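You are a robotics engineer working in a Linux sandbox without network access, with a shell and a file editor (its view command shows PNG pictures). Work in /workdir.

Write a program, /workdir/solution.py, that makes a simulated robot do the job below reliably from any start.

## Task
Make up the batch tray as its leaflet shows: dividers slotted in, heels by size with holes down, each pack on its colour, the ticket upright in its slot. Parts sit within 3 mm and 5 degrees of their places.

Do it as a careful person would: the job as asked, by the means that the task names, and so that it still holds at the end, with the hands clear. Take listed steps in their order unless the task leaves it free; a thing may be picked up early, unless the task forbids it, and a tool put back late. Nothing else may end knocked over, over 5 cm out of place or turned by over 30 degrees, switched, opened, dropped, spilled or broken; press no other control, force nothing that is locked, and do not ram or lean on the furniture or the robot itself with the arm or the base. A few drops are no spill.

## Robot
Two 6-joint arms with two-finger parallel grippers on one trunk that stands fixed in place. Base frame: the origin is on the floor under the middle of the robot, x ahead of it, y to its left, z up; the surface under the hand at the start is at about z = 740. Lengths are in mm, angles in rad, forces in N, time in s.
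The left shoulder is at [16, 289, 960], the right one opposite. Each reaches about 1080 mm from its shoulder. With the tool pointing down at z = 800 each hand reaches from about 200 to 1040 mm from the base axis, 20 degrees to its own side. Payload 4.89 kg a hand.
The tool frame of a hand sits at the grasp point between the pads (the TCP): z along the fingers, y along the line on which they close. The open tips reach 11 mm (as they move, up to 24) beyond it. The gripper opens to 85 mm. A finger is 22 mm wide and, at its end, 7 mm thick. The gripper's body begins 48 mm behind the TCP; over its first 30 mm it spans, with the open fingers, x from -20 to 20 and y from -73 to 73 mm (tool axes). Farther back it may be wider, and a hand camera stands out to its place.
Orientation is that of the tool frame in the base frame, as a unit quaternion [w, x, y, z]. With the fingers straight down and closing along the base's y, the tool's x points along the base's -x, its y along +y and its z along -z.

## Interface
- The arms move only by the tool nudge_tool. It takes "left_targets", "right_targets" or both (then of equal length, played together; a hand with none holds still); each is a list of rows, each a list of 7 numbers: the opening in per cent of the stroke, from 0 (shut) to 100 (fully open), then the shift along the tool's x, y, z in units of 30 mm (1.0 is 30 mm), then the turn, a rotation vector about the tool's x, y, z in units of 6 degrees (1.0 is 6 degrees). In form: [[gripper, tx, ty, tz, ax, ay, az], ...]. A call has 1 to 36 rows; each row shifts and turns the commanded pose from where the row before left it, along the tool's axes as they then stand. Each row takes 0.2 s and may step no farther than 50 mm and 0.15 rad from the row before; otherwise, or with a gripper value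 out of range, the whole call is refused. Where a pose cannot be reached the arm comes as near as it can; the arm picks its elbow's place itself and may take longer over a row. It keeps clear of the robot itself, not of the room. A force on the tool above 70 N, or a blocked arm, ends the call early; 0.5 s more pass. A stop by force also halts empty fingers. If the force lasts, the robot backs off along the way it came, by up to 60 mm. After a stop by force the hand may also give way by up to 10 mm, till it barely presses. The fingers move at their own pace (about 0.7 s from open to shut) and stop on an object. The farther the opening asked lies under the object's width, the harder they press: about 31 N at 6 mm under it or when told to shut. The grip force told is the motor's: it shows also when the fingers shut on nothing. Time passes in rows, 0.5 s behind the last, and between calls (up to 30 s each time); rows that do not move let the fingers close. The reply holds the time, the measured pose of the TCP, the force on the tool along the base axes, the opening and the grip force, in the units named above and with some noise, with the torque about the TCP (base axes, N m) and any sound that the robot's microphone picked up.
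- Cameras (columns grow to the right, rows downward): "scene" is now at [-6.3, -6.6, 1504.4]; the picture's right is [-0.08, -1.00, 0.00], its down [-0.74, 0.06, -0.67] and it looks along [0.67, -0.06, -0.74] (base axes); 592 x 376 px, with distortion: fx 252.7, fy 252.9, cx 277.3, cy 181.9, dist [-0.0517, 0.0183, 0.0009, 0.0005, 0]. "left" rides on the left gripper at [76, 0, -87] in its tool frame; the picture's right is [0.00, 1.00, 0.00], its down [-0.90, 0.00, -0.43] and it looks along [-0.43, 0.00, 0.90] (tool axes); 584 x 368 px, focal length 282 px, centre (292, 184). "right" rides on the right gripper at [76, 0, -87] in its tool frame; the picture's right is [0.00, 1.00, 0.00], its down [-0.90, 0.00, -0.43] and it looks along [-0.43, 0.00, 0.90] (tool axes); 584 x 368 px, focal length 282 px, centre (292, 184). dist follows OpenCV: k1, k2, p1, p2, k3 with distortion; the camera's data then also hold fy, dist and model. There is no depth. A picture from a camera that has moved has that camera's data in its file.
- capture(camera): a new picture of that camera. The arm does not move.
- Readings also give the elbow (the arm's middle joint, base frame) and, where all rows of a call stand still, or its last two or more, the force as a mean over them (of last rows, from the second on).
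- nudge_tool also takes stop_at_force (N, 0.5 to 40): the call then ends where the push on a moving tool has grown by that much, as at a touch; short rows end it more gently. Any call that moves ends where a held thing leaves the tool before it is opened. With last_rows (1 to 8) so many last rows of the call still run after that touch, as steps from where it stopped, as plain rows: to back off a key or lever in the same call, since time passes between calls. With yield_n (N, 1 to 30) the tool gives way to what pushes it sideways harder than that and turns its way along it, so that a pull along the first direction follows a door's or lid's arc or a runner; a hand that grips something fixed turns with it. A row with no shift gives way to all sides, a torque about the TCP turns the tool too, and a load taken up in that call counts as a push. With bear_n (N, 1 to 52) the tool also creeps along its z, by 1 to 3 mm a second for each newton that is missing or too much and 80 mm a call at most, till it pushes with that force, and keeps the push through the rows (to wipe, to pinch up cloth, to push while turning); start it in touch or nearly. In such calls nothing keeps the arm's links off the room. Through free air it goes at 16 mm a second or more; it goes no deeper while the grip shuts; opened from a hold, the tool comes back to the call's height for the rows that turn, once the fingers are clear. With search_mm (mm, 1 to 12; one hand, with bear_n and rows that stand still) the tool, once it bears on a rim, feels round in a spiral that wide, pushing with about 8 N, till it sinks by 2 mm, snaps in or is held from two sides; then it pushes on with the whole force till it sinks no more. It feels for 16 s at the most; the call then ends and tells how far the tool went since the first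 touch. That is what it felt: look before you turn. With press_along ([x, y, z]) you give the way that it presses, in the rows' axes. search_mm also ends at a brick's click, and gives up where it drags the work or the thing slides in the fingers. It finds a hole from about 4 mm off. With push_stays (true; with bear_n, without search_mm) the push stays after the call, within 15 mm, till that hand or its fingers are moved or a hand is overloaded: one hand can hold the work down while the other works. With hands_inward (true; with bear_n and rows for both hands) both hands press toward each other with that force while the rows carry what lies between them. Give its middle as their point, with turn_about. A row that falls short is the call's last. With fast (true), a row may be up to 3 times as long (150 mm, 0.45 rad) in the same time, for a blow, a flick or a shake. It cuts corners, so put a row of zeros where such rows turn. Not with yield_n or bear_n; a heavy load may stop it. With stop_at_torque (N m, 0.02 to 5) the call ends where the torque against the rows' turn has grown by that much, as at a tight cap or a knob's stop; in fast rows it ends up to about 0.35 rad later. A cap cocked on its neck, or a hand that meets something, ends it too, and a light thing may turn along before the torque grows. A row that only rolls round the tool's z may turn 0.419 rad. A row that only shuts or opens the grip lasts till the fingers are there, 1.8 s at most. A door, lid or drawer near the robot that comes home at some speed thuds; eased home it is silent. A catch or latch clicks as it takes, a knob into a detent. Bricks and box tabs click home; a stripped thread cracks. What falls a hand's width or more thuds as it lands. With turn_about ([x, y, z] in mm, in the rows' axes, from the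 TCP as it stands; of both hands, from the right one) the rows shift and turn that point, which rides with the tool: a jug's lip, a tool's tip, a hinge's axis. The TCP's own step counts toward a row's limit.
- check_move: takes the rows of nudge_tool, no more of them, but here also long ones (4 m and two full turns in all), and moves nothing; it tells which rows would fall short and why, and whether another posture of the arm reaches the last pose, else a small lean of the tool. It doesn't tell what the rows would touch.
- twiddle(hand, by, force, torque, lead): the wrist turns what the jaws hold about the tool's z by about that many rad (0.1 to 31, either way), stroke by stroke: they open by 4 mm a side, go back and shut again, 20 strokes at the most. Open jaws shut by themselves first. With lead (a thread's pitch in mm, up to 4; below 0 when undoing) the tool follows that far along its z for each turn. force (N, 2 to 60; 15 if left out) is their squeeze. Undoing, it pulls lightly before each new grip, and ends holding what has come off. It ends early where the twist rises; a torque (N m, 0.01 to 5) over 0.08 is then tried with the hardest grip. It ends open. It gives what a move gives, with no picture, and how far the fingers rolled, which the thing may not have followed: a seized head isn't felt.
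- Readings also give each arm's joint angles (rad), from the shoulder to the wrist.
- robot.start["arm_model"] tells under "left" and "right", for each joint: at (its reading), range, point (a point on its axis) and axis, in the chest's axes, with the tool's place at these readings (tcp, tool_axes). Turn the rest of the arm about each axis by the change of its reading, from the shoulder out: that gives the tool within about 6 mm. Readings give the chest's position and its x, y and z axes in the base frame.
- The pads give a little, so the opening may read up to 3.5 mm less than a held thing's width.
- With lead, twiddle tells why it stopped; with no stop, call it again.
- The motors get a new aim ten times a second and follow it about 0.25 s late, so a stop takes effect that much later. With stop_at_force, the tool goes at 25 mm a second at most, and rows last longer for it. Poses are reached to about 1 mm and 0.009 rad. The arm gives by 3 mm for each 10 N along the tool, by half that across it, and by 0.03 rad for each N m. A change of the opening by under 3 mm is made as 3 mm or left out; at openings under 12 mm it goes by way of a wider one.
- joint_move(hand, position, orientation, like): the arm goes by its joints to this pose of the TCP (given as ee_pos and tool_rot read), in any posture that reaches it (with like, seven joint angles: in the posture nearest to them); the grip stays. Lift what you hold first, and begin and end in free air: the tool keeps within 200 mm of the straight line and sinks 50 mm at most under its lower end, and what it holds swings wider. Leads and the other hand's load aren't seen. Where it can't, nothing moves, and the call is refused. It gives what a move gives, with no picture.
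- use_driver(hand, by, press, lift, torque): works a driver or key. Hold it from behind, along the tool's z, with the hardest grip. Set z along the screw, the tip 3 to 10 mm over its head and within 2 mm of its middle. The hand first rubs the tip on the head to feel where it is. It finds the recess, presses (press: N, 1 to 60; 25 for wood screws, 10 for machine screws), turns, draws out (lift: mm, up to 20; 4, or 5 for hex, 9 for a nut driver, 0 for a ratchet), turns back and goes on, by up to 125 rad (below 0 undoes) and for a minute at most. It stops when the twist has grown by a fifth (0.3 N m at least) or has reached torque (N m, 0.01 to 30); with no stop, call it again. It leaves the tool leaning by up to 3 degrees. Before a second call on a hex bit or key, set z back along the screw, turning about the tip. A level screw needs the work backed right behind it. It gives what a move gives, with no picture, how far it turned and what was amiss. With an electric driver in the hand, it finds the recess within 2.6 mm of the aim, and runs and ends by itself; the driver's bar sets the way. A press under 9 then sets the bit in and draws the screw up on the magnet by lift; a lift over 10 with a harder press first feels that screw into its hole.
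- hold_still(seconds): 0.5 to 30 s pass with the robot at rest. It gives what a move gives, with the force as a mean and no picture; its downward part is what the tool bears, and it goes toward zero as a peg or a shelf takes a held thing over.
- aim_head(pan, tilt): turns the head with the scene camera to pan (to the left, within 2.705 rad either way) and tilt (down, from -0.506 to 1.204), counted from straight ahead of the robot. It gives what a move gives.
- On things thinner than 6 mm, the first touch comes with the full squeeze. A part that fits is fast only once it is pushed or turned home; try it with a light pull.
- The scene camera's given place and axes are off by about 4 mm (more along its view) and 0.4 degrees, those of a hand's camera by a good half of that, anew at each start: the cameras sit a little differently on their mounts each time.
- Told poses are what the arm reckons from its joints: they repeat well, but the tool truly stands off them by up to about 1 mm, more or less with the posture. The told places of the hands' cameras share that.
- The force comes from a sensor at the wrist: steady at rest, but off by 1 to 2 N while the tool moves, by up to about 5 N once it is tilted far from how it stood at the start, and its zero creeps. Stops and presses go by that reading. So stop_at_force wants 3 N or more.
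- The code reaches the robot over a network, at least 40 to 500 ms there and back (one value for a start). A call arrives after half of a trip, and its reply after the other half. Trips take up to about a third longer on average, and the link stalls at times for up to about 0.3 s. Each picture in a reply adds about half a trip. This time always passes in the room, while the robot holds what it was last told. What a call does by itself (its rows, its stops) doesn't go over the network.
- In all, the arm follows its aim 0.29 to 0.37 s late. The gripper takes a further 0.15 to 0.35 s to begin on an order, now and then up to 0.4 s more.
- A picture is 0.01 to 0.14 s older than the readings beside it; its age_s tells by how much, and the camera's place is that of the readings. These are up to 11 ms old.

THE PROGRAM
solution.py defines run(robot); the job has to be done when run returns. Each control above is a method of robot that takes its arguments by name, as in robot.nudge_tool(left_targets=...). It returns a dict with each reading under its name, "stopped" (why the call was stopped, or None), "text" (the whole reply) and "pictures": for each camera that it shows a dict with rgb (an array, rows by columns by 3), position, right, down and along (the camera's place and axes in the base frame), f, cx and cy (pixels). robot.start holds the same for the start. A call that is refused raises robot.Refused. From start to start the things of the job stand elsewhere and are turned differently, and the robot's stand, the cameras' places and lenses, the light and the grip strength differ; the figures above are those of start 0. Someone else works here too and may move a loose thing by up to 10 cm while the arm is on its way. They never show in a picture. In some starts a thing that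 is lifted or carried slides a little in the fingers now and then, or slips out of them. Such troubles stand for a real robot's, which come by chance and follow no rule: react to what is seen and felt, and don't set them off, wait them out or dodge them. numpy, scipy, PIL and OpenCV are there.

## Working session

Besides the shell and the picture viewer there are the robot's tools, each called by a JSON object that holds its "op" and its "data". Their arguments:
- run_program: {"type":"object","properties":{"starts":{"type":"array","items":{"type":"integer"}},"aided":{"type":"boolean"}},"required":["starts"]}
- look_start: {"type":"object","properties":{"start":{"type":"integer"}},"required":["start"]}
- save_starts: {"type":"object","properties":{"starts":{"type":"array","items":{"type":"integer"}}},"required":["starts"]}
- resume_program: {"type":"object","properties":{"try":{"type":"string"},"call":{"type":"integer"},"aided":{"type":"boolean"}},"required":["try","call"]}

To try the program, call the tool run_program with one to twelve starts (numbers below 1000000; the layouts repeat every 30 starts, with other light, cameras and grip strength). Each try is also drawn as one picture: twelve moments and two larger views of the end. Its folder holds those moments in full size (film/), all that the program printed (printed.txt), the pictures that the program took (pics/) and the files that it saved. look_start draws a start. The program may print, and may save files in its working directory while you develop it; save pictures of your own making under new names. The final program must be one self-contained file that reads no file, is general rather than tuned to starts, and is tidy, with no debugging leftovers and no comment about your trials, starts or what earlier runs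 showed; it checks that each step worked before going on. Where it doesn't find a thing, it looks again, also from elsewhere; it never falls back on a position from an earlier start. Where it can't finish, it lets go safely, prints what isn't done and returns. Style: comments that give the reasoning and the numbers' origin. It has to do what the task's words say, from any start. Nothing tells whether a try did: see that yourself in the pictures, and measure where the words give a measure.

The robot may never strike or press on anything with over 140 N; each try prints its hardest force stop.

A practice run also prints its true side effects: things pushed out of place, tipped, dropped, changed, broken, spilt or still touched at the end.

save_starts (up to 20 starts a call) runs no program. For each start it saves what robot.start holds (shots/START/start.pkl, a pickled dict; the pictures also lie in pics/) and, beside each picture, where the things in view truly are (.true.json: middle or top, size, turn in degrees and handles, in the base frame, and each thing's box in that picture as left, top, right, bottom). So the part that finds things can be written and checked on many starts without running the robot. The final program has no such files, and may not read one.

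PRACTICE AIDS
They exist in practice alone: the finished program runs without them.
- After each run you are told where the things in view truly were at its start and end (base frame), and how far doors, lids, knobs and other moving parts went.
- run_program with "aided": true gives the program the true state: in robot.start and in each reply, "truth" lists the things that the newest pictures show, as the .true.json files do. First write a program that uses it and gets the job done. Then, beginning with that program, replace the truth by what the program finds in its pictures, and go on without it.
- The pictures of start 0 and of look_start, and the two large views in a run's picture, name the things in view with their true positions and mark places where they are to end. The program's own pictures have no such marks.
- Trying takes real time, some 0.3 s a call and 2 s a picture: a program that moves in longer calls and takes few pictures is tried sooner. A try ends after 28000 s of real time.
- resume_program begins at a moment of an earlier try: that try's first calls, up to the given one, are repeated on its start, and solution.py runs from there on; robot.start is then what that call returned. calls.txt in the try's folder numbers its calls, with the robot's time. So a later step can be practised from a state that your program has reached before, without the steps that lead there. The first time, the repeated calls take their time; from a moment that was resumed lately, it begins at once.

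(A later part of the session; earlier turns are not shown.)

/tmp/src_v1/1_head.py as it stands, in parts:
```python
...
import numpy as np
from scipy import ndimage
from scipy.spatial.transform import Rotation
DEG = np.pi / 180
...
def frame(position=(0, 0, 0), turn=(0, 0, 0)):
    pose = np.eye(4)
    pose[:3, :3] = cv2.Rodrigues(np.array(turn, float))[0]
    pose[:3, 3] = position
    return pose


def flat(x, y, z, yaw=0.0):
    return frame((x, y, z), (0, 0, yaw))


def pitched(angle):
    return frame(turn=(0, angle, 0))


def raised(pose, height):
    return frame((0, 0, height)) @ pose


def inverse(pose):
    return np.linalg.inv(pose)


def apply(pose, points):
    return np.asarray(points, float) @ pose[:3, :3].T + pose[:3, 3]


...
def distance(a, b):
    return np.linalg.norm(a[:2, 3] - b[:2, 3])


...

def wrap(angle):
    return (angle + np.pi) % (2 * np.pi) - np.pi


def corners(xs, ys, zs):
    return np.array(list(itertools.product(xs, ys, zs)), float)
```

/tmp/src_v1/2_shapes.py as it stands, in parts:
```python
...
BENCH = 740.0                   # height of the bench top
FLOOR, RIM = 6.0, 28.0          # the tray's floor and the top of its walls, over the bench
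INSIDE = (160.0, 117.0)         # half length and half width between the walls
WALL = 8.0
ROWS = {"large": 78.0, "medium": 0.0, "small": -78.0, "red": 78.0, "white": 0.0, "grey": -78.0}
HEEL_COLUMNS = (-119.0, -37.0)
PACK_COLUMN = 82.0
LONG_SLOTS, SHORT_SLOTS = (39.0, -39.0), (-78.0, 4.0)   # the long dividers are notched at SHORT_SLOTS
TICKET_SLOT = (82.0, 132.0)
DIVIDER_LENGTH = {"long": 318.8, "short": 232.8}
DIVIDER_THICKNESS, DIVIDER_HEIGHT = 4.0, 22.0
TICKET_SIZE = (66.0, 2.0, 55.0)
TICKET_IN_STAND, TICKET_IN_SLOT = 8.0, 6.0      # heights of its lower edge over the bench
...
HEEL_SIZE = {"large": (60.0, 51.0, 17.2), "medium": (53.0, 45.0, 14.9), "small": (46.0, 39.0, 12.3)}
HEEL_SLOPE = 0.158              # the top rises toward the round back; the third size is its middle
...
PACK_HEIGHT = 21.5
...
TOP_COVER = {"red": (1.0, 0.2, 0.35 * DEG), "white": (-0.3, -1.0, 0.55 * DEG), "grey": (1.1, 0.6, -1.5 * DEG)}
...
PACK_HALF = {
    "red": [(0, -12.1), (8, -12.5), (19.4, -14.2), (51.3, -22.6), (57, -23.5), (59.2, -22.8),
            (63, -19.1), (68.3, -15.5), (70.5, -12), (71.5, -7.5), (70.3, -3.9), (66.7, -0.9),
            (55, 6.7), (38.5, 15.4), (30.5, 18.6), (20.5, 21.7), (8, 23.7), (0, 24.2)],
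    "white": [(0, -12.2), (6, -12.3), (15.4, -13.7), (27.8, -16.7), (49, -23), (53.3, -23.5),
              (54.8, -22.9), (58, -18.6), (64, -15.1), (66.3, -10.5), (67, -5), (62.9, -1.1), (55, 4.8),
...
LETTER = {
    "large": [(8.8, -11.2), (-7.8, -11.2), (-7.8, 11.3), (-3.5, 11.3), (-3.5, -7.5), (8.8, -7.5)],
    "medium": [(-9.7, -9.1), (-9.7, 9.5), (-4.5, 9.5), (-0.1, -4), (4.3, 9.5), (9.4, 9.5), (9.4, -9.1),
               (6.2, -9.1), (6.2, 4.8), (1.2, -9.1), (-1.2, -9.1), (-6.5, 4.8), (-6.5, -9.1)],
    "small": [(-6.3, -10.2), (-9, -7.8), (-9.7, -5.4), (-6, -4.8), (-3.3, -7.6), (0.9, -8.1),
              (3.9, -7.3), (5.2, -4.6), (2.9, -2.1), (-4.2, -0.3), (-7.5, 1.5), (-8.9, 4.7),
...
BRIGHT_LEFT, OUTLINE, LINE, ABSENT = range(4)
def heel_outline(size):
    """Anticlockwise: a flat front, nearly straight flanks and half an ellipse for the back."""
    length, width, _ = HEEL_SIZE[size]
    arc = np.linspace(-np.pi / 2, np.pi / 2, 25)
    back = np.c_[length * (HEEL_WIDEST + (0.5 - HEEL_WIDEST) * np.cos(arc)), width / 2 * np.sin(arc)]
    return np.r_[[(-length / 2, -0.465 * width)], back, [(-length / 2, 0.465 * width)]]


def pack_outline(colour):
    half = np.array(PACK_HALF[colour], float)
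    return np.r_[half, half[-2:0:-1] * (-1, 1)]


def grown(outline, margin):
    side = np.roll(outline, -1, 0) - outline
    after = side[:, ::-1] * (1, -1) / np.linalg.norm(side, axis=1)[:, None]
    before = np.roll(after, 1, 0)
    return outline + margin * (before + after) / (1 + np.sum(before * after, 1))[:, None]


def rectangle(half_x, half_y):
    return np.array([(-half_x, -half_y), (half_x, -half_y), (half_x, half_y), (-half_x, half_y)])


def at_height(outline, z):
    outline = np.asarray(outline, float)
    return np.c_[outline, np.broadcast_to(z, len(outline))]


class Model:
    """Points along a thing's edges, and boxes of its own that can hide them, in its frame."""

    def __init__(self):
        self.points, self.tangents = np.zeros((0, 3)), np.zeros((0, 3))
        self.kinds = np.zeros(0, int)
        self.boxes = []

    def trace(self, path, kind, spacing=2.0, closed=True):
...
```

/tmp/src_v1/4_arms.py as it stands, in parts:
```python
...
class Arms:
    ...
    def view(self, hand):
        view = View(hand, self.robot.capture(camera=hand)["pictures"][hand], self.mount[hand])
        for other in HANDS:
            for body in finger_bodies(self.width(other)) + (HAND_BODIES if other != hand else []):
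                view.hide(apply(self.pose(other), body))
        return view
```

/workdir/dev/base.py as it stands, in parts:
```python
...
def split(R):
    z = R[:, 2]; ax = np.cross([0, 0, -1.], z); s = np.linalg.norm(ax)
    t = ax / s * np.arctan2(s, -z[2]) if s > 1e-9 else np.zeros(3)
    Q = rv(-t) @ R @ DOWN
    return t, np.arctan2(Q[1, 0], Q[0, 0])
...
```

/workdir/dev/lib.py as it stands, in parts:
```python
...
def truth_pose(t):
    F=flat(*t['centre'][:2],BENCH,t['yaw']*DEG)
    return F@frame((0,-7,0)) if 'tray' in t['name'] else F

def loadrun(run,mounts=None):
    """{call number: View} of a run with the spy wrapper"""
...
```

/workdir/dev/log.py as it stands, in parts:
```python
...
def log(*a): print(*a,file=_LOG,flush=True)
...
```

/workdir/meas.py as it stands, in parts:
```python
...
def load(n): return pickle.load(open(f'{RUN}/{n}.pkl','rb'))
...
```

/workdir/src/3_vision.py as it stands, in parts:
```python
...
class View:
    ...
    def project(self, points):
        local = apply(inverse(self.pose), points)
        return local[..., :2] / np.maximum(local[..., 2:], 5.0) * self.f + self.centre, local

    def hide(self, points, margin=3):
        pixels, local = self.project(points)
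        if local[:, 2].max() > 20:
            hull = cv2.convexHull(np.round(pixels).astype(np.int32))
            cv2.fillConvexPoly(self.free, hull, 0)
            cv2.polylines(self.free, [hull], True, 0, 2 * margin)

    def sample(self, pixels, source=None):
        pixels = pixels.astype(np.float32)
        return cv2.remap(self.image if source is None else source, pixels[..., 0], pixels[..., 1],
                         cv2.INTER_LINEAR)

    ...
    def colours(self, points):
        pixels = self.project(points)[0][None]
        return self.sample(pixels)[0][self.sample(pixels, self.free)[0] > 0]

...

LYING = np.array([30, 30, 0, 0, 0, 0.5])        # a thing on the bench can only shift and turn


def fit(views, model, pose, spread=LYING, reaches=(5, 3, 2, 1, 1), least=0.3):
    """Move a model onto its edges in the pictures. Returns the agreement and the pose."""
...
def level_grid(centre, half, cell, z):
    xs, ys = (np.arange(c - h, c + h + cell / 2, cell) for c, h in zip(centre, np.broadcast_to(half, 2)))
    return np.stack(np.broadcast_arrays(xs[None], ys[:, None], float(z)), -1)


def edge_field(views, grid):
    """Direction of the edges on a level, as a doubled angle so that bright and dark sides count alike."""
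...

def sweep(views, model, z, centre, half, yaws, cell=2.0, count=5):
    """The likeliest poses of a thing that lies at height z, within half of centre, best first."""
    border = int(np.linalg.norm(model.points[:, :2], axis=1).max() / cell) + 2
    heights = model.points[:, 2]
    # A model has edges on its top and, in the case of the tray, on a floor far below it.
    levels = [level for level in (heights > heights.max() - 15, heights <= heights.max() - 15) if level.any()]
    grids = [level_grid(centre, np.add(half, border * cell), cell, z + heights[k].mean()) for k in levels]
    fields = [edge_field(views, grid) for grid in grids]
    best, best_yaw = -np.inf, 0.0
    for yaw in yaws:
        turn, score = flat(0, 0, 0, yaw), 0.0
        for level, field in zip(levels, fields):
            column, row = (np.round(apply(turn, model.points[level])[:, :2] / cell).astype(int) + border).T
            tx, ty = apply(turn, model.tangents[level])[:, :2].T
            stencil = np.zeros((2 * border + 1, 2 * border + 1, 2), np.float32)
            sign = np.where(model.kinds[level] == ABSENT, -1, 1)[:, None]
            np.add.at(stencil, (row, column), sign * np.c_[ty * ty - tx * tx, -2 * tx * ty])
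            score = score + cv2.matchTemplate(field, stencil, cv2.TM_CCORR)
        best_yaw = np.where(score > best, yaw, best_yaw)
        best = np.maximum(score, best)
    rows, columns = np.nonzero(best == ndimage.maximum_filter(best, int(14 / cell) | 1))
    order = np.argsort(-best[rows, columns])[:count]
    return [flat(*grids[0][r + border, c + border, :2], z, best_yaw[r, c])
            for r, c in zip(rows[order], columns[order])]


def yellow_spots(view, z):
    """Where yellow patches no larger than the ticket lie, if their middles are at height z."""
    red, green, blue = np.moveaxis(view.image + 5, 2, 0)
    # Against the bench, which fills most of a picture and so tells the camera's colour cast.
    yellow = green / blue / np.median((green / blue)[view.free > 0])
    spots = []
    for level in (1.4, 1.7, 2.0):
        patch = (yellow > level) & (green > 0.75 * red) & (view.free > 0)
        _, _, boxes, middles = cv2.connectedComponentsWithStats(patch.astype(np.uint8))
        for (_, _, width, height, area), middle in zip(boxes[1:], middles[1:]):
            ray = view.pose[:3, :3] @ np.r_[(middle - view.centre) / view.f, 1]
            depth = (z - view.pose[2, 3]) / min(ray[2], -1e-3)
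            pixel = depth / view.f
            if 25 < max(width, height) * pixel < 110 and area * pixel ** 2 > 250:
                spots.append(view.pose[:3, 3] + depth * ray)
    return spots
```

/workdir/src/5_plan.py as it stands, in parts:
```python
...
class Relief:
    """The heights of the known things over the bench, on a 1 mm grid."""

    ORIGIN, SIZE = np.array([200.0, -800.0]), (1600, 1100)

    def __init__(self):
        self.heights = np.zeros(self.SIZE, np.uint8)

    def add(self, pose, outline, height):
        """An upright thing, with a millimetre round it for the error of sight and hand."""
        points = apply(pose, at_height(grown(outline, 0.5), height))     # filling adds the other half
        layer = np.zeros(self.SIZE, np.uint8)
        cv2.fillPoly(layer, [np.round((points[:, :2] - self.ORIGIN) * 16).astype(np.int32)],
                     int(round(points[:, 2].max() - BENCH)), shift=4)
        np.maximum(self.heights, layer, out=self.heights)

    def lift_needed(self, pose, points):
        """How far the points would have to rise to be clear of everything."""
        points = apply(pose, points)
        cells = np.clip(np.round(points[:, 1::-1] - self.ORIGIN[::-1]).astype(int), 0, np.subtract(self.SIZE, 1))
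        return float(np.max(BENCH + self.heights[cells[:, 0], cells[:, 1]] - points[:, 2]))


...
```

View /workdir/v/a.png

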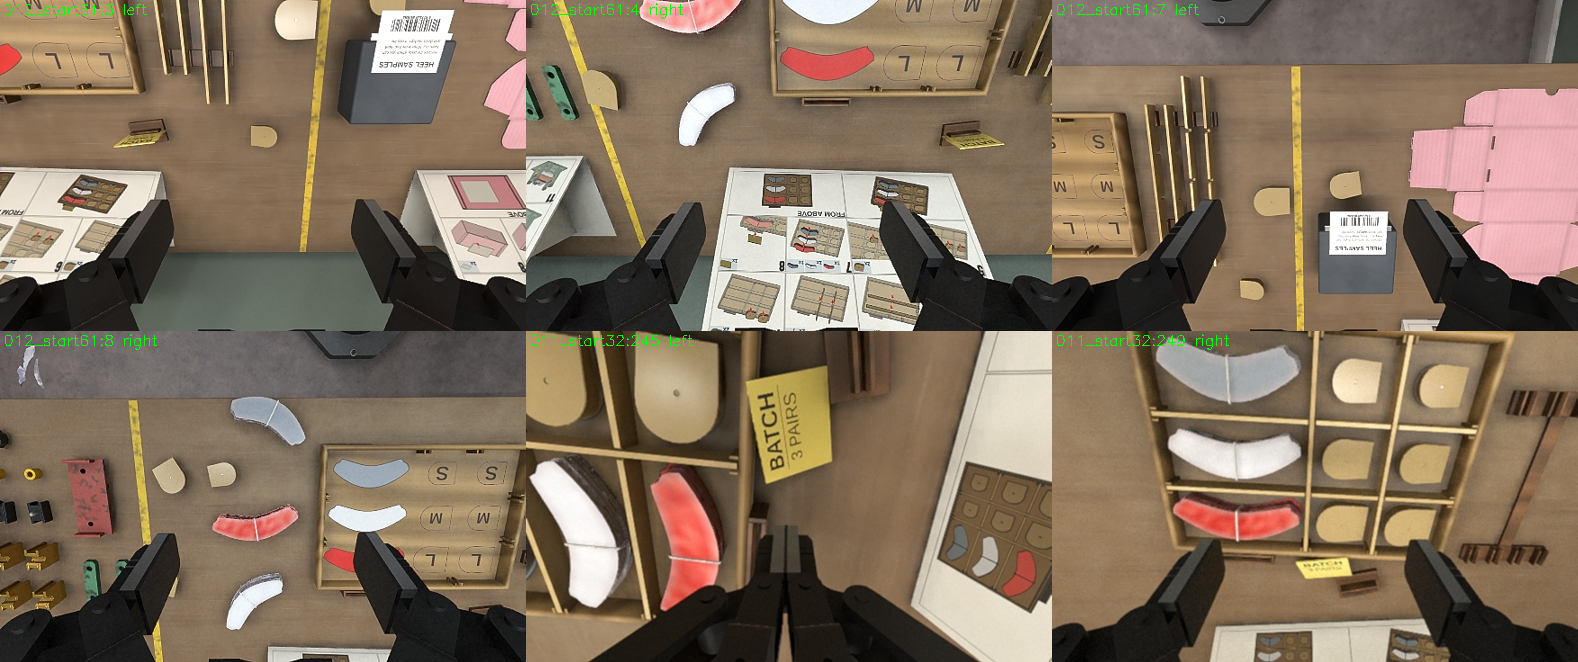

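View /workdir/runs/011_start32/film.png

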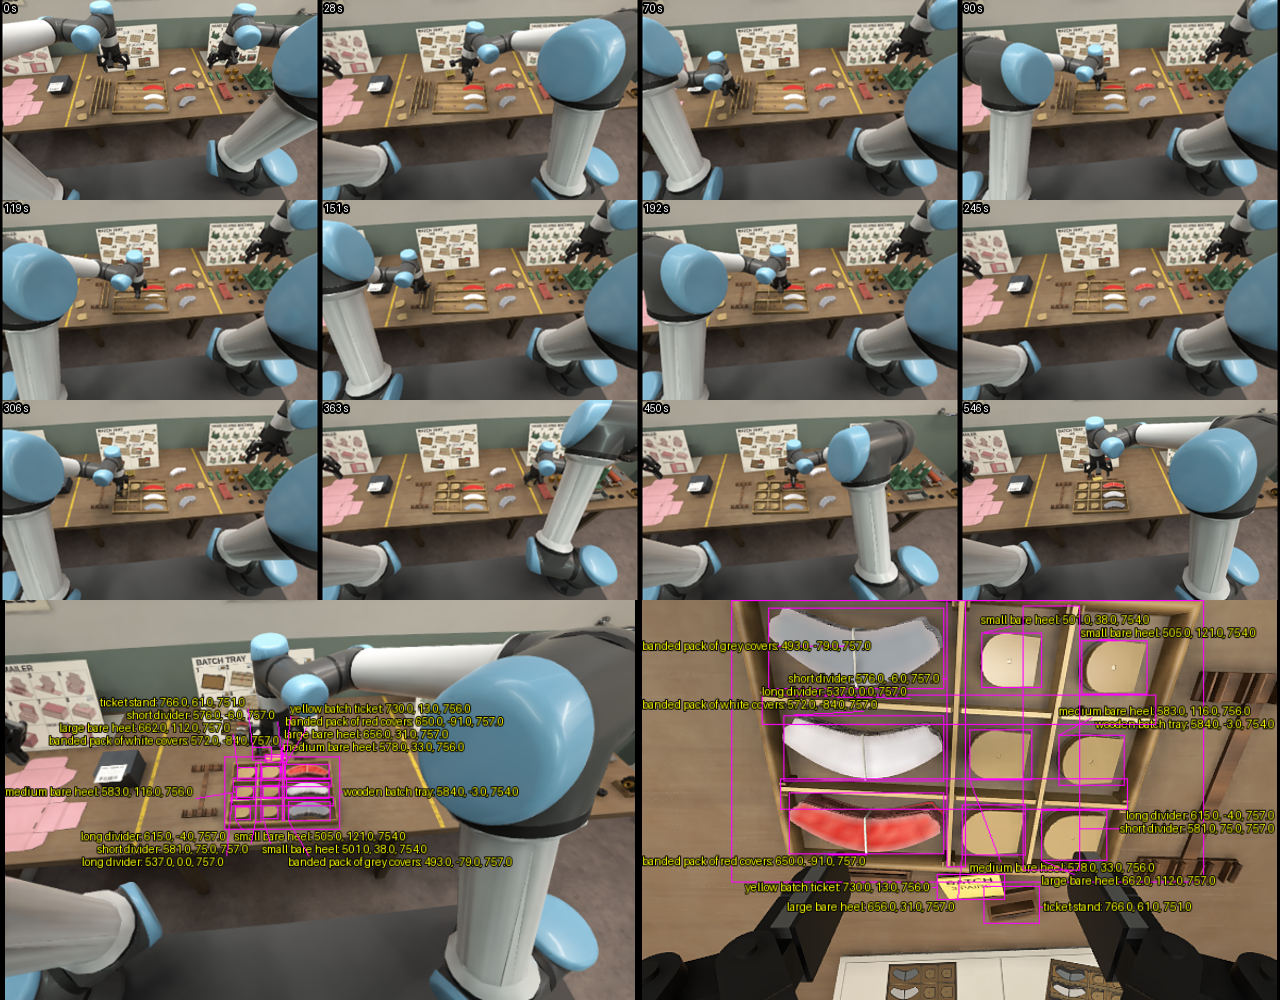

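```bash
cd /workdir; cp -r src /tmp/src_v2; python3 - <<'E'
import re
p='src/2_shapes.py'; s=open(p).read()
a=s.index('class Model:'); 
new='''def along(path, spacing):
    """Points at about that spacing along a path, and its direction at each."""
    steps = np.diff(path, axis=0)
    lengths = np.linalg.norm(steps, axis=1)
    starts = np.r_[0, np.cumsum(lengths)]
    count = max(1, round(starts[-1] / spacing))
    stations = (np.arange(count) + 0.5) * starts[-1] / count
    piece = np.searchsorted(starts, stations) - 1
    tangents = steps[piece] / lengths[piece, None]
    return path[piece] + tangents * (stations - starts[piece])[:, None], tangents


class Model:
    """Points along a thing's edges, and boxes of its own that can hide them, in its frame."""

    def __init__(self):
        self.points, self.tangents = np.zeros((0, 3)), np.zeros((0, 3))
        self.kinds = np.zeros(0, int)
        self.boxes = []

    def trace(self, path, kind, spacing=2.0, closed=True):
        path = np.array(path, float)
        points, tangents = along(np.r_[path, path[:1]] if closed else path, spacing)
        self.points, self.tangents = np.r_[self.points, points], np.r_[self.tangents, tangents]
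        self.kinds = np.r_[self.kinds, np.full(len(points), kind)]
        return self

    def join(self, other, pose):
        self.points = np.r_[self.points, apply(pose, other.points)]
        self.tangents = np.r_[self.tangents, other.tangents @ pose[:3, :3].T]
        self.kinds = np.r_[self.kinds, other.kinds]
        return self

    def block(self, points, margin):
        """Hide what lies behind the box round these points. Edges on its top stay in view."""
        self.boxes.append((points.min(0) - (margin, margin, -0.05), points.max(0) + (margin, margin, -0.05)))
        return self

    def in_sight(self, eye):
        clear = np.ones(len(self.points), bool)
        ray = eye - self.points + 1e-9
        for low, high in self.boxes:
            a, b = (low - self.points) / ray, (high - self.points) / ray
            enter, leave = np.minimum(a, b).max(1), np.maximum(a, b).min(1)
            # A box behind the point does not hide it, but the point is then no part of an outline.
            clear &= (enter > leave) | ((leave < 0) & (self.kinds != OUTLINE))
        return clear


class Kind:
    """A kind of part: its footprint, its height and the edges that show when it is the right way up."""

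    def __init__(self, name, family, outline, height, model, rest=0.0):
        self.name, self.family, self.outline, self.height, self.upright = name, family, outline, height, model
        self.rest = rest        # height of its underside over the bench before it is taken
        self.faces = {}         # of a plate, the edges that show when its side +y or -y is up
        self.half_length = outline[:, 0].max()
        ring = along(np.r_[outline, outline[:1]], 6.0)[0]
        self.body = np.concatenate([at_height(ring, z) for z in np.linspace(0, height, 4)])
        self.middle = frame((0, 0, height / 2))

    def model(self, pose):
        # From 25 degrees on, a plate's face shows more of itself than its thin top.
        return self.faces[np.sign(pose[2, 1])] if self.faces and abs(pose[2, 1]) > 0.42 else self.upright

    def __str__(self):
        return f"{self.name} {self.family}".strip()


def face_models(profile, thickness, kind):
    """Both faces of a plate from their (x, z) outline, which runs anticlockwise as seen from -y."""
    x, z = np.array(profile, float).T
    return {side: Model().trace(np.c_[x, np.full(len(x), side * thickness / 2), z][::-side], kind) for side in (1, -1)}


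def trace_bar(model, pose, start, end, kind, spacing=3.0):
    """Both edges of a divider's bright top, from start to end along it."""
    for way in (1, -1):
        edge = [(x, -way * DIVIDER_THICKNESS / 2, DIVIDER_HEIGHT) for x in (start, end)[::way]]
        model.trace(apply(pose, edge), kind, spacing, closed=False)


def divider_kind(name):
    half, height = DIVIDER_LENGTH[name] / 2, DIVIDER_HEIGHT
    upper, lower = (SHORT_SLOTS, ()) if name == "long" else ((), LONG_SLOTS[::-1])
    mouths = [x + side * NOTCH[-1][0] for x in upper for side in (-1, 1)]
    stops = [-half] + mouths + [half]
    top = Model()
    for start, end in zip(stops[::2], stops[1::2]):
        trace_bar(top, frame(), start, end, BRIGHT_LEFT)
    for start, end in zip(mouths[::2], mouths[1::2]):
        trace_bar(top, frame(), start + 1.5, end - 1.5, ABSENT, 1.0)
    for way in (1, -1):
        top.trace([(way * half, way * y, height) for y in (-1.2, 1.2)], BRIGHT_LEFT, 0.4, closed=False)
        trace_bar(top, frame(), way * (half + 4), way * (half + 40), ABSENT) if way > 0 else \\
            trace_bar(top, frame(), -half - 40, -half - 4, ABSENT)
    kind = Kind(name, "divider", rectangle(half, DIVIDER_THICKNESS / 2), height, top, rest=6.0)
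    kind.faces = face_models(
        [(-half, 0)] + [(x + dx, depth) for x in lower for dx, depth in NOTCH] + [(half, 0), (half, height)]
        + [(x - dx, height - depth) for x in upper[::-1] for dx, depth in NOTCH] + [(-half, height)],
        DIVIDER_THICKNESS, BRIGHT_LEFT)
    return kind


def heel_kind(size):
    outline = heel_outline(size)
    top = at_height(outline, HEEL_SIZE[size][2] + HEEL_SLOPE * outline[:, 0])
    return Kind(size, "heel", outline, top[:, 2].max(), Model().trace(top, BRIGHT_LEFT))


def pack_kind(colour):
    outline = grown(pack_outline(colour), 0.85)
    x, y, yaw = TOP_COVER[colour]
    top = apply(flat(x, y, 0, yaw), at_height(outline, PACK_HEIGHT))
    return Kind(colour, "pack", outline, PACK_HEIGHT, Model().trace(top, BRIGHT_LEFT))


def ticket_kind():
    length, thickness, height = TICKET_SIZE
    x, y = length / 2, thickness / 2
    profile = [(-x, 0), (x, 0), (x, height), (-x, height)]
    faces, standing = face_models(profile, thickness, OUTLINE), Model()
    for side in (1, -1):
        standing.join(faces[side], frame())
        # All that shows of its ends from straight above.
        standing.trace([(side * x, -0.5, height), (side * x, 0.5, height)], OUTLINE, 0.2, closed=False)
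    standing.block(corners((-x, x), (-y, y), (0, height)), -0.05)
    standing.block(corners((-20, 20), (-6, 6), (-TICKET_IN_STAND, 6)), 1.5)     # the stand's jaws
    kind = Kind("", "ticket", rectangle(x, y), height, standing, rest=TICKET_IN_STAND)
    kind.faces = faces
    return kind


DIVIDERS = {name: divider_kind(name) for name in DIVIDER_LENGTH}
HEELS = [heel_kind(size) for size in HEEL_SIZE]
PACKS = [pack_kind(colour) for colour in PACK_HALF]
TICKET = ticket_kind()


def tray_model(contents=()):
    """The prints on the tray's floor and the tops of its dividers; contents are (kind, pose in the tray)."""
    model, z = Model(), FLOOR + 0.3
    for size, x in itertools.product(HEEL_SIZE, HEEL_COLUMNS):
        model.trace(at_height(heel_outline(size) + (x, ROWS[size]), z), LINE, 4)
        model.trace(at_height(np.add(LETTER[size], (x, ROWS[size])), z), BRIGHT_LEFT, 3)
    for colour in PACK_HALF:
        model.trace(at_height(pack_outline(colour) + (PACK_COLUMN + 0.2, ROWS[colour]), z), OUTLINE, 4)
    x, y = INSIDE
    for way in (1, -1):
        model.block(corners((way * x, way * (x + WALL)), (-y, y), (FLOOR, RIM)), 1.5)
        model.block(corners((-x, x), (way * y, way * (y + WALL)), (FLOOR, RIM)), 1.5)
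    for kind, pose in contents:
        model.block(apply(pose, kind.body), 1.5)
        if kind.family == "divider" and level(pose):
            half = kind.half_length - 8        # short of the ribs
            trace_bar(model, pose, -half, half, BRIGHT_LEFT, 6.0)
    return model
'''
new=new.replace('''        trace_bar(top, frame(), way * (half + 4), way * (half + 40), ABSENT) if way > 0 else \\
            trace_bar(top, frame(), -half - 40, -half - 4, ABSENT)
''','''        trace_bar(top, frame(), way * (half + 22) - 18, way * (half + 22) + 18, ABSENT)
''')
s=s[:a]+new
s=s.replace('''TICKET_SIZE = (66.0''','''NOTCH = [(-4.3, 0), (-2.4, 3.5), (-2.4, 11), (2.4, 11), (2.4, 3.5), (4.3, 0)]      # along the edge, depth
TICKET_SIZE = (66.0''')
open(p,'w').write(s)

p='src/1_head.py'; s=open(p).read()
s=s.replace('''def wrap(angle):''','''def level(pose):
    return pose[2, 2] > np.cos(0.5 * DEG)


def wrap(angle):''')
open(p,'w').write(s)

p='src/3_vision.py'; s=open(p).read()
a=s.index('def sweep('); b=s.index('def yellow_spots')
s=s[:a]+'''class Sweep:
    """Tries models at every place within half of centre, on the pictures' edges redrawn layer by layer."""

    LAYER, DIRECTIONS = 3.0, 12

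    def __init__(self, views, centre, half, radius, cell=2.0):
        self.views, self.cell, self.border = views, cell, int(radius / cell) + 2
        self.grid = level_grid(centre, np.add(half, self.border * cell), cell, BENCH)
        self.layers = {}

    def layer(self, index):
        """For each direction, how well an edge that way fits at each place of a layer."""
        if index not in self.layers:
            field = edge_field(self.views, self.grid + (0, 0, index * self.LAYER))
            angles = np.linspace(0, 2 * np.pi, self.DIRECTIONS, endpoint=False)
            self.layers[index] = [-field @ np.float32([np.cos(angle), np.sin(angle)]) for angle in angles]
        return self.layers[index]

    def likeliest(self, model, stance, yaws, count, most_points=70):
        """The best places and yaws for a model at the height and tilt of stance, as (score, pose)."""
        some = slice(None, None, len(model.points) // most_points + 1)
        height, width = np.subtract(self.grid.shape[:2], 2 * self.border)
        best, best_yaw = np.full((height, width), -np.inf, np.float32), np.zeros((height, width))
        for yaw in yaws:
            pose = flat(0, 0, -BENCH, yaw) @ stance
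            spots = np.round(apply(pose, model.points[some]) / (self.cell, self.cell, self.LAYER)).astype(int)
            tx, ty, _ = pose[:3, :3] @ model.tangents[some].T
            # Where there must be no edge, one counts against the place: half a turn of the doubled angle.
            turns = np.arctan2(ty, tx) / np.pi + (model.kinds[some] == ABSENT) / 2
            directions = np.round(turns * self.DIRECTIONS).astype(int) % self.DIRECTIONS
            score = np.zeros_like(best)
            for (x, y, z), direction in zip((spots + (self.border, self.border, 0)).tolist(), directions):
                score += self.layer(z)[direction][y:y + height, x:x + width]
            best_yaw[score > best] = yaw
            np.maximum(score, best, out=best)
        rows, columns = np.nonzero(best == ndimage.maximum_filter(best, int(14 / self.cell) | 1))
        order = np.argsort(-best[rows, columns])[:count]
        return [(best[row, column] / len(spots),
                 flat(*self.grid[row + self.border, column + self.border, :2], 0, best_yaw[row, column]) @ stance)
                for row, column in zip(rows[order], columns[order])]


'''+s[b:]
open(p,'w').write(s)
E
cat t6.py | head -60
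```

```text
exec(open('dev/lib.py').read())
from truth import truth
KINDS={str(k):k for k in DIVIDERS+HEELS+PACKS+[TICKET]}
def kind_of(t):
    for n,k in KINDS.items():
        if all(w in t['name'] for w in n.split()) and 'stand' not in t['name']: return k
G={k:grasps(k) for k in KINDS.values()}
def desc(g):
    lean,yaw=lean_and_yaw(g.pose); return 'p%.0f r%.0f'%(g.price,g.roll/DEG)
for s in range(30):
    TT=truth(s); T=truth_pose([t for t in TT if 'tray' in t['name']][0]); out=[]
    for t in TT:
        k=kind_of(t)
        if not k: continue
        F=raised(truth_pose(t),k.rest)
        if k.family=='heel': tg=[flat(HEEL_COLUMNS[int(F[1,3]<0)^int(np.sin(yaw_of(T))>0)],ROWS[k.name],FLOOR)]
        elif k.family=='pack': tg=[flat(PACK_COLUMN,ROWS[k.name],FLOOR)]
        elif k.family=='ticket': tg=[flat(*TICKET_SLOT,3,y) for y in (0,np.pi)]
        else: continue
        pk={h:[g for g in G[k] if within_reach(h,F@g.pose,HOVER)] for h in HANDS}
        d=[(g.price,h,g) for h in HANDS for g in pk[h] if any(within_reach(h,T@x@g.pose,CARRY) for x in tg) and (k.family!='heel' or g.width==HEEL_SIZE[k.name][1]) and (g.roll==0 or k is TICKET)]
        if d:
            p,h,g=min(d,key=lambda x:x[0])
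            if p>5: out.append(f'{k}:{h[0]} {desc(g)}')
        else:
            out.append(f'{k}: STAGE pick '+','.join(h[0]+' '+desc(min(pk[h],key=lambda g:g.price)) for h in HANDS if pk[h])+' place '+','.join(h[0]+' '+desc(min(q,key=lambda g:g.price)) for h in HANDS for q in [[g for g in G[k] if g.roll==0 and within_reach(h,T@tg[0]@g.pose,CARRY)]] if q))
    if out: print(s,' | '.join(out))
```

```bash
cd /workdir; grep -h "grip" runs/011_start32/log.txt | grep -v gripped | cut -c1-60 | tail -15; sed -i 's/^def level(pose)/def is_level(pose)/' src/1_head.py; sed -i 's/and level(pose)/and is_level(pose)/' src/2_shapes.py
git -C /workdir status 2>/dev/null | head -1
rm src/5_plan.py src/6_job.py
cat > src/5_scene.py <<'E'

# ------------------------------------------------------------------------------------ scene

SURE = 0.68         # a thing's own model agrees by 0.8 to 1, one of the next size by 0.6 at most
YAW_STEP = {"heel": 15 * DEG, "pack": 6 * DEG, "divider": 2 * DEG, "ticket": 12 * DEG}      # 4 to 7 mm at the ends


class Relief:
    """The heights of the known things over the bench, on a 1 mm grid."""

    ORIGIN, SIZE = np.array([200.0, -800.0]), (1600, 1100)

    def __init__(self, tops):
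        """tops are the things' upper outlines; each is made a millimetre wider for the error of sight and hand."""
        self.heights = np.zeros(self.SIZE, np.uint8)
        for top in sorted(tops, key=lambda top: top[:, 2].max()):
            polygon = [np.round((top[:, :2] - self.ORIGIN) * 16).astype(np.int32)]
            height = int(max(0, round(top[:, 2].max() - BENCH)))
            cv2.fillPoly(self.heights, polygon, height, shift=4)
            cv2.polylines(self.heights, polygon, True, height, 2, shift=4)

    def depths(self, points):
        """How far under the surface each point lies."""
        cells = np.clip(np.round(points[:, 1::-1] - self.ORIGIN[::-1]).astype(int), 0, np.subtract(self.SIZE, 1))
        return BENCH + self.heights[cells[:, 0], cells[:, 1]] - points[:, 2]

    def lift_needed(self, pose, points):
        return float(self.depths(apply(pose, points)).max())


class Surroundings:
    """Where things that are no part of the job may stand, as told by pictures from several sides.

    Where a pixel shows the bench or a known thing, its ray is free of strange things. A point that
    no picture clears that way lies in or behind one.
    """

    def __init__(self, views, known):
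        self.views = views
        self.masks = [self.bench_pixels(view, known) for view in views]
        # The bench's front edge is where its colour begins, going away from the robot.
        grid = level_grid((560, 0), (260, 400), 2.0, BENCH)
        bench = ndimage.binary_opening(self.cleared(grid.reshape(-1, 3)).reshape(grid.shape[:2]), np.ones((3, 9)))
        self.edge = stats.siegelslopes(grid[0, bench.argmax(1), 0], grid[:, 0, 1])
        for view, mask in zip(views, self.masks):
            rays = view.rays(np.moveaxis(np.indices(mask.shape)[::-1], 0, -1))
            ground = view.pose[:3, 3] + rays * (BENCH - view.pose[2, 3]) / np.minimum(rays[..., 2:], -1e-3)
            mask |= (self.inland(ground) < 8) & (view.free > 0)

    @staticmethod
    def bench_pixels(view, known):
        """Wood, tape and board are about as warm in colour as the bench; steel, plastic and paper are not."""
        usual = np.median(view.colours(level_grid((700, 0), (200, 520), 10, BENCH).reshape(-1, 3)), 0)
        red, green, blue = np.moveaxis(np.log((cv2.GaussianBlur(view.image, (0, 0), 0.8) + 8) / (usual + 8)), 2, 0)
        mask = ((red - blue > -0.2) & (red - green < 0.2)).astype(np.uint8)
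        for points in known:
            view.paint(mask, points, 1, margin=4)
        # The drawings on the leaflets have the same colours, but they are islands.
        _, labels, boxes, _ = cv2.connectedComponentsWithStats(cv2.erode(mask & view.free, np.ones((3, 3))))
        return ((labels > 0) & (boxes[labels, 4] > 5000)).astype(np.uint8)

    def inland(self, points):
        """How far behind the bench's front edge points lie."""
        slope, start = self.edge
        return points[..., 0] - start - slope * points[..., 1]

    def cleared(self, points):
        cleared = np.zeros(len(points), bool)
        for view, mask in zip(self.views, self.masks):
            column, row = np.clip(np.round(view.project(points)[0]), 0, np.subtract(mask.shape[::-1], 1)).astype(int).T
            cleared |= mask[row, column] > 0
        return cleared

    def doubt(self, pose, points):
        """The share of the points that may be in a strange thing. Higher up, the pictures cover too little."""
        points = apply(pose, points)
        return np.sum(~self.cleared(points[points[:, 2] < BENCH + 150])) / len(points)


class Part:
    def __init__(self, kind):
        self.kind = kind
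        self.pose = None        # while it is in a hand or has to be looked for
        self.near = None        # a point near which to look for it
        self.home = None        # where it last stood in its holder or lay on the bench
        self.shunned = []       # tool poses at which the hand met something on the way to it

    def lose(self, near):
        self.pose, self.near = None, near


class Scene:
    """What is known of the things on the bench."""

    def __init__(self, tray):
        self.tray, self.rack, self.stand, self.surroundings = tray, None, None, None
        kinds = 2 * list(DIVIDERS.values()) + 2 * HEELS + PACKS + [TICKET]
        self.parts = [Part(kind) for kind in kinds]

    def over_tray(self, pose):
        x, y = (inverse(self.tray) @ pose)[:2, 3]
        return abs(x) < INSIDE[0] + WALL and -INSIDE[1] - WALL < y < TICKET_SLOT[1] + 4

    def known(self, without=None):
        return [part for part in self.parts if part.pose is not None and part is not without]

    def contents(self):
        return [part for part in self.known() if self.over_tray(part.pose)]

    def tray_model(self):
        return tray_model([(part.kind, inverse(self.tray) @ part.pose) for part in self.contents()])

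    def move_tray(self, tray):
        for part in self.contents():
            part.pose = tray @ inverse(self.tray) @ part.pose
        self.tray = tray

    def settle(self, part, pose):
        """Note where a part is. If it stands as it did at first, its holder is there too."""
        part.pose = pose
        if is_level(pose) and abs(pose[2, 3] - BENCH - part.kind.rest) < 1 and not self.over_tray(pose):
            part.home = pose
            if part.kind is TICKET:
                self.stand = raised(pose, -TICKET_IN_STAND)

    def tops(self, without=None):
        """The upper outlines of all known things but one."""
        x, y = INSIDE
        tray = [(rectangle(x, y), FLOOR), (rectangle(38.5, 7) + TICKET_SLOT, RIM)]
        for way in (1, -1):
            tray += [(rectangle(WALL / 2, y + WALL) + (way * (x + WALL / 2), 0), RIM),
                     (rectangle(x, WALL / 2) + (0, way * (y + WALL / 2)), RIM)]
            # The ribs that hold the dividers' ends.
            tray += [(rectangle(6.4, 2.7) + (slot, way * (y - 2.7)), RIM) for slot in SHORT_SLOTS]
            tray += [(rectangle(2.7, 6.4) + (way * (x - 2.7), slot), RIM) for slot in LONG_SLOTS]
        rack = [(rectangle(12, 55) + (95, 0), 15), (rectangle(12, 55) - (95, 0), 15), (rectangle(83, 8), 5)]
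        stand = [(rectangle(30, 20), 8), (rectangle(22, 7), 22)]
        tops = [apply(pose, at_height(*shape)) for pose, shapes in ((self.tray, tray), (self.rack, rack), (self.stand, stand))
                if pose is not None for shape in shapes]
        for part in self.known(without):
            heights = np.linspace(part.kind.height, 0, 1 if is_level(part.pose) else 8)
            tops += [apply(part.pose, at_height(part.kind.outline, z)) for z in heights]
        return tops

    def relief(self, without=None):
        return Relief(self.tops(without))

    def resting_places(self, part):
        """Level spots with room all round, on the bench or on the tray's floor, where a part can wait."""
        if part.kind is TICKET:
            return []
        relief, outline = self.relief(without=part), grown(part.kind.outline, 5.0)
        ring = along(np.r_[outline, outline[:1]], 3.0)[0]
        room = at_height(np.r_[ring, ring / 2], 0)
        columns = HEEL_COLUMNS + (0, 45, PACK_COLUMN, 119) + tuple(way * x for x in range(220, 420, 45) for way in (1, -1))
        places = []
        for x, y, yaw in itertools.product(columns, (-78, 0, 78, 195), np.arange(0, 360, 45) * DEG):
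            pose = self.tray @ flat(x, y, 0, yaw)
            points = apply(pose, room)
            ground = relief.depths(points)
            if (np.ptp(ground) < 0.5 and ground.max() < FLOOR + 0.5 and self.surroundings.inland(points).min() > 10
                    and self.surroundings.cleared(points).all()):
                places.append(raised(pose, ground.max()))
        return places

    # ---- finding parts in pictures

    def best_sighting(self, part, views, poses, **options):
        """The best fit from those starting poses that is not some other known part."""
        kind, best = part.kind, (0.0, None)
        others = [other.pose @ other.kind.middle for other in self.known(without=part)]
        for pose in poses:
            score, pose = fit(views, kind.model(pose), pose, **options)
            if score > best[0] and all(np.linalg.norm((pose @ kind.middle - other)[:3, 3]) > 10 for other in others):
                best = (score, pose)
        return best

    def find_upright(self, part, sweep):
        """Look for a part that stands on the bench or in its holder as at first, or on the tray's floor."""
        kind, views = part.kind, sweep.views
        if kind is TICKET:
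            spots = [spot for view in views for spot in yellow_spots(view, BENCH + kind.rest + 32) if sweep.covers(spot)]
            spots = {tuple(np.round(spot[:2] / 10)): spot for spot in spots}.values()
            # Its face toward the robot is taken for its front.
            poses = [flat(x, y, BENCH + kind.rest, yaw * DEG) for x, y, _ in spots for yaw in range(-165, 0, 30)]
            return self.best_sighting(part, views, poses, reaches=(12, 8, 5, 3, 2, 1))
        yaws, poses = np.arange(0, 2 * np.pi, YAW_STEP[kind.family]), []
        for z in {kind.rest, FLOOR}:
            poses += [pose for _, pose in sweep.likeliest(kind.upright, frame((0, 0, BENCH + z)), yaws, count=14)
                      if z == (FLOOR if self.over_tray(pose) else kind.rest)]
        return self.best_sighting(part, views, poses)

    def find_tumbled(self, part, sweep):
        """Look for a part that has fallen, and may lie aslant on other things."""
        kind, relief = part.kind, self.relief(without=part)
        if kind.family == "divider":        # too long to slope much along its length
            turns = [pitched(pitch * DEG) @ frame(turn=(roll * DEG, 0, 0))
                     for pitch in (0, -3, 3, -6, 6, -10, 10) for roll in (0, 90, -90, 50, -50, 130, -130)]
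        else:
            tilts = (90, 65, 40, 15) if kind is TICKET else (15, 30, 48)
            turns = [frame()] + [frame(turn=tilt * DEG * np.array([np.cos(way), np.sin(way), 0]))
                                 for tilt in tilts for way in np.arange(0, 360, 45) * DEG]
        yaws, found = np.arange(0, 2 * np.pi, YAW_STEP[kind.family]), []
        for turn in turns:
            stance = turn @ inverse(kind.middle)
            lowest = apply(stance, kind.body)[:, 2].min()
            for z in range(1, int(RIM) + 1, 9):
                found += sweep.likeliest(kind.model(turn), raised(stance, BENCH + z - lowest), yaws, count=2, most_points=45)
        # It can neither be sunk in other things nor float over them.
        poses = []
        for _, pose in sorted(found, key=lambda result: -result[0]):
            depths = relief.depths(apply(pose, kind.body))
            if np.mean(depths > 7) < 0.25 and depths.max() > -9:
                poses.append(pose)
        return self.best_sighting(part, sweep.views, poses[:50], spread=TUMBLED, reaches=(6, 4, 3, 2, 1, 1))
E
python3 - <<'E'
p='/workdir/src/3_vision.py'; s=open(p).read()
a=s.index('    def hide(self'); b=s.index('    def sample(')
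s=s[:a]+'''    def rays(self, pixels):
        """For each pixel, the step along its ray that goes 1 mm deeper into the picture."""
        level = (pixels - self.centre) / self.f
        return np.concatenate([level, np.ones_like(level[..., :1])], -1) @ self.pose[:3, :3].T

    def paint(self, mask, points, value, margin):
        pixels, local = self.project(points)
        if local[:, 2].max() > 20:
            hull = cv2.convexHull(np.round(pixels).astype(np.int32))
            cv2.fillConvexPoly(mask, hull, value)
            cv2.polylines(mask, [hull], True, value, 2 * margin)

    def hide(self, points, margin=3):
        self.paint(self.free, points, 0, margin)

'''+s[b:]
s=s.replace("ray = view.pose[:3, :3] @ np.r_[(middle - view.centre) / view.f, 1]","ray = view.rays(middle)")
s=s.replace('''LYING = np.array([30, 30, 0, 0, 0, 0.5])        # a thing on the bench can only shift and turn
''','''LYING = (30, 30, 0, 0, 0, 0.5)      # a thing on level ground can only shift and turn
TUMBLED = (10, 10, 10, 0.3, 0.3, 0.3)
''')
s=s.replace('''        self.layers = {}

''','''        self.centre, self.half, self.layers = centre, half, {}

    def covers(self, point):
        return bool(np.all(np.abs(point[:2] - self.centre[:2]) < self.half))

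''')
open(p,'w').write(s)
p='/workdir/src/1_head.py'; s=open(p).read()
s=s.replace("from scipy import ndimage","from scipy import ndimage, stats")
open(p,'w').write(s)
E
cat > t10.py <<'E'
exec(open('dev/lib.py').read())
ims=[]
for r in sys.argv[1:]:
    r=glob.glob('runs/01*_start'+r)[0]
    tray,mounts=pickle.load(open(r+'/cal.pickle','rb')); V=list(loadrun(r,mounts).values())[:10]
    TT={(t['name'],tuple(t['centre'])):t for v in V if v.truth for t in v.truth}.values()
    sc=Scene(tray); t0=time.time()
    sw=Sweep(V,(750.,0.),(400.,660.),80)
    out=[]
    for part in sc.parts:
        if part.kind.family=='divider': continue
        s,pose=sc.find_upright(part,sw)
        L=[t for t in TT if all(w in t['name'] for w in str(part.kind).split()) and 'stand' not in t['name']]
        d=min([distance(pose,truth_pose(t)) for t in L],default=-1) if pose is not None else -1
        if s>0.5: sc.settle(part,pose)
        out.append('%s %.2f/%.0f'%(str(part.kind)[:3],s,d))
    # what is left over when all are known
    fl=[]
    for k in HEELS+PACKS+[TICKET]:
        fl.append(sc.find_upright(Part(k),sw)[0])
    print(r[-7:],' '.join(out),'false',np.array(fl),'%.0fs'%(time.time()-t0),flush=True)
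E
(python3 t10.py 61 66 67 68 69 71 34 > /tmp/a.txt 2>&1 &  python3 t10.py 75 77 79 81 84 86 31 > /tmp/b.txt 2>&1; wait); cat /tmp/a.txt /tmp/b.txt
```

```text
  grip 4.0 of 4.0 opening 22 [-0.4, 0.3, 0.8] [-0.14  0.04  
  grip 50.8 of 51.0 opening 69 [-0.4, 0.1, 0.3] [-0.19  0.15
  grip 50.8 of 51.0 opening 69 [0.3, -0.1, 3.5] [-0.36 -0.85
  grip 44.8 of 45.0 opening 63 [0.2, 0.5, 0.5] [ 0.45  0.66 
  grip 44.8 of 45.0 opening 63 [0.1, 0.5, 3.6] [-0.05 -0.88 
  grip 38.9 of 39.0 opening 57 [0.1, 0.6, 1.2] [ 0.1  -0.36 
  grip 38.9 of 39.0 opening 57 [-0.2, 0.4, 3.5] [-0.43  0.4 
  grip 36.4 of 38.50272037492873 opening 57 [-0.3, 0.4, 1.0]
  grip 36.7 of 38.50088727828505 opening 57 [0.1, 0.0, 3.2] 
  grip 37.6 of 38.101809824094055 opening 56 [-0.5, 0.2, 3.3
  grip 1.6 of 2.0 opening 30 [-0.1, -0.4, 0.7] [ 0.46  0.25 
left_gripper_width: 0.0
right_gripper_width: 85.1
left_gripper_width: 0.0
right_gripper_width: 85.1
start61 lar 1.00/0 med 0.99/1 sma 0.99/0 lar 0.90/1 med 0.85/0 sma 0.88/1 red 0.95/0 whi 0.89/1 gre 0.95/0 tic 0.84/1 false [0.52 0.56 0.51 0.41 0.33 0.35 0.61] 21s
start66 lar 0.99/1 med 0.99/1 sma 0.96/1 lar 0.95/1 med 0.80/1 sma 0.82/1 red 0.93/1 whi 0.91/1 gre 0.86/0 tic 0.69/1 false [0.52 0.57 0.75 0.29 0.34 0.35 0.54] 23s
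start67 lar 0.98/0 med 0.97/0 sma 0.99/1 lar 0.97/1 med 0.93/0 sma 0.93/1 red 0.88/1 whi 0.93/1 gre 0.91/1 tic 0.80/1 false [0.55 0.71 0.68 0.25 0.32 0.32 0.54] 20s
start68 lar 0.99/0 med 0.99/1 sma 0.99/1 lar 0.99/1 med 0.99/0 sma 0.98/1 red 0.94/0 whi 0.85/1 gre 0.93/0 tic 0.75/1 false [0.59 0.45 0.43 0.26 0.41 0.33 0.55] 21s
start69 lar 0.98/1 med 0.99/1 sma 0.98/1 lar 0.88/0 med 0.98/0 sma 0.92/1 red 0.84/0 whi 0.83/0 gre 0.82/0 tic 0.80/0 false [0.44 0.4  0.54 0.22 0.3  0.27 0.43] 24s
start71 lar 0.98/1 med 0.98/1 sma 0.99/1 lar 0.98/1 med 0.97/1 sma 0.98/1 red 0.87/1 whi 0.79/1 gre 0.94/0 tic 0.72/1 false [0.57 0.64 0.68 0.31 0.27 0.27 0.55] 25s
start34 lar 0.99/1 med 0.99/1 sma 1.00/1 lar 0.80/1 med 0.89/0 sma 0.78/1 red 0.94/1 whi 0.97/1 gre 0.86/0 tic 0.74/0 false [0.51 0.56 0.58 0.36 0.43 0.3  0.73] 22s
start75 lar 0.99/0 med 1.00/0 sma 0.97/0 lar 0.98/0 med 0.99/0 sma 0.84/1 red 0.95/0 whi 0.98/1 gre 0.90/1 tic 0.76/1 false [0.45 0.44 0.69 0.23 0.38 0.43 0.51] 23s
start77 lar 0.98/1 med 1.00/0 sma 0.99/1 lar 0.90/1 med 0.99/1 sma 0.97/0 red 0.95/1 whi 0.90/0 gre 0.98/1 tic 0.70/0 false [0.43 0.44 0.45 0.41 0.49 0.4  0.54] 23s
start79 lar 0.99/1 med 0.97/1 sma 0.99/1 lar 0.98/0 med 0.84/1 sma 0.99/0 red 0.86/1 whi 0.88/1 gre 0.93/1 tic 0.78/0 false [0.53 0.61 0.64 0.39 0.23 0.3  0.52] 23s
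start81 lar 0.99/1 med 0.99/1 sma 0.99/1 lar 0.97/0 med 0.85/0 sma 0.98/1 red 0.88/1 whi 0.63/2 gre 0.89/0 tic 0.82/1 false [0.5  0.48 0.65 0.55 0.4  0.41 0.49] 28s
start84 lar 0.96/0 med 0.99/0 sma 0.99/1 lar 0.95/0 med 0.97/1 sma 0.90/1 red 0.90/1 whi 0.96/0 gre 0.95/1 tic 0.60/1 false [0.5  0.58 0.61 0.41 0.29 0.36 0.5 ] 25s
start86 lar 0.99/1 med 0.98/1 sma 0.99/0 lar 0.94/0 med 0.97/1 sma 0.94/1 red 0.92/1 whi 0.81/0 gre 0.88/1 tic 0.76/0 false [0.5  0.56 0.45 0.21 0.25 0.32 0.41] 24s
start31 lar 0.99/1 med 0.96/1 sma 0.98/0 lar 0.88/1 med 0.83/1 sma 0.98/1 red 0.95/0 whi 0.88/1 gre 0.78/1 tic 0.79/1 false [0.49 0.54 0.5  0.33 0.46 0.37 0.47] 21s
```

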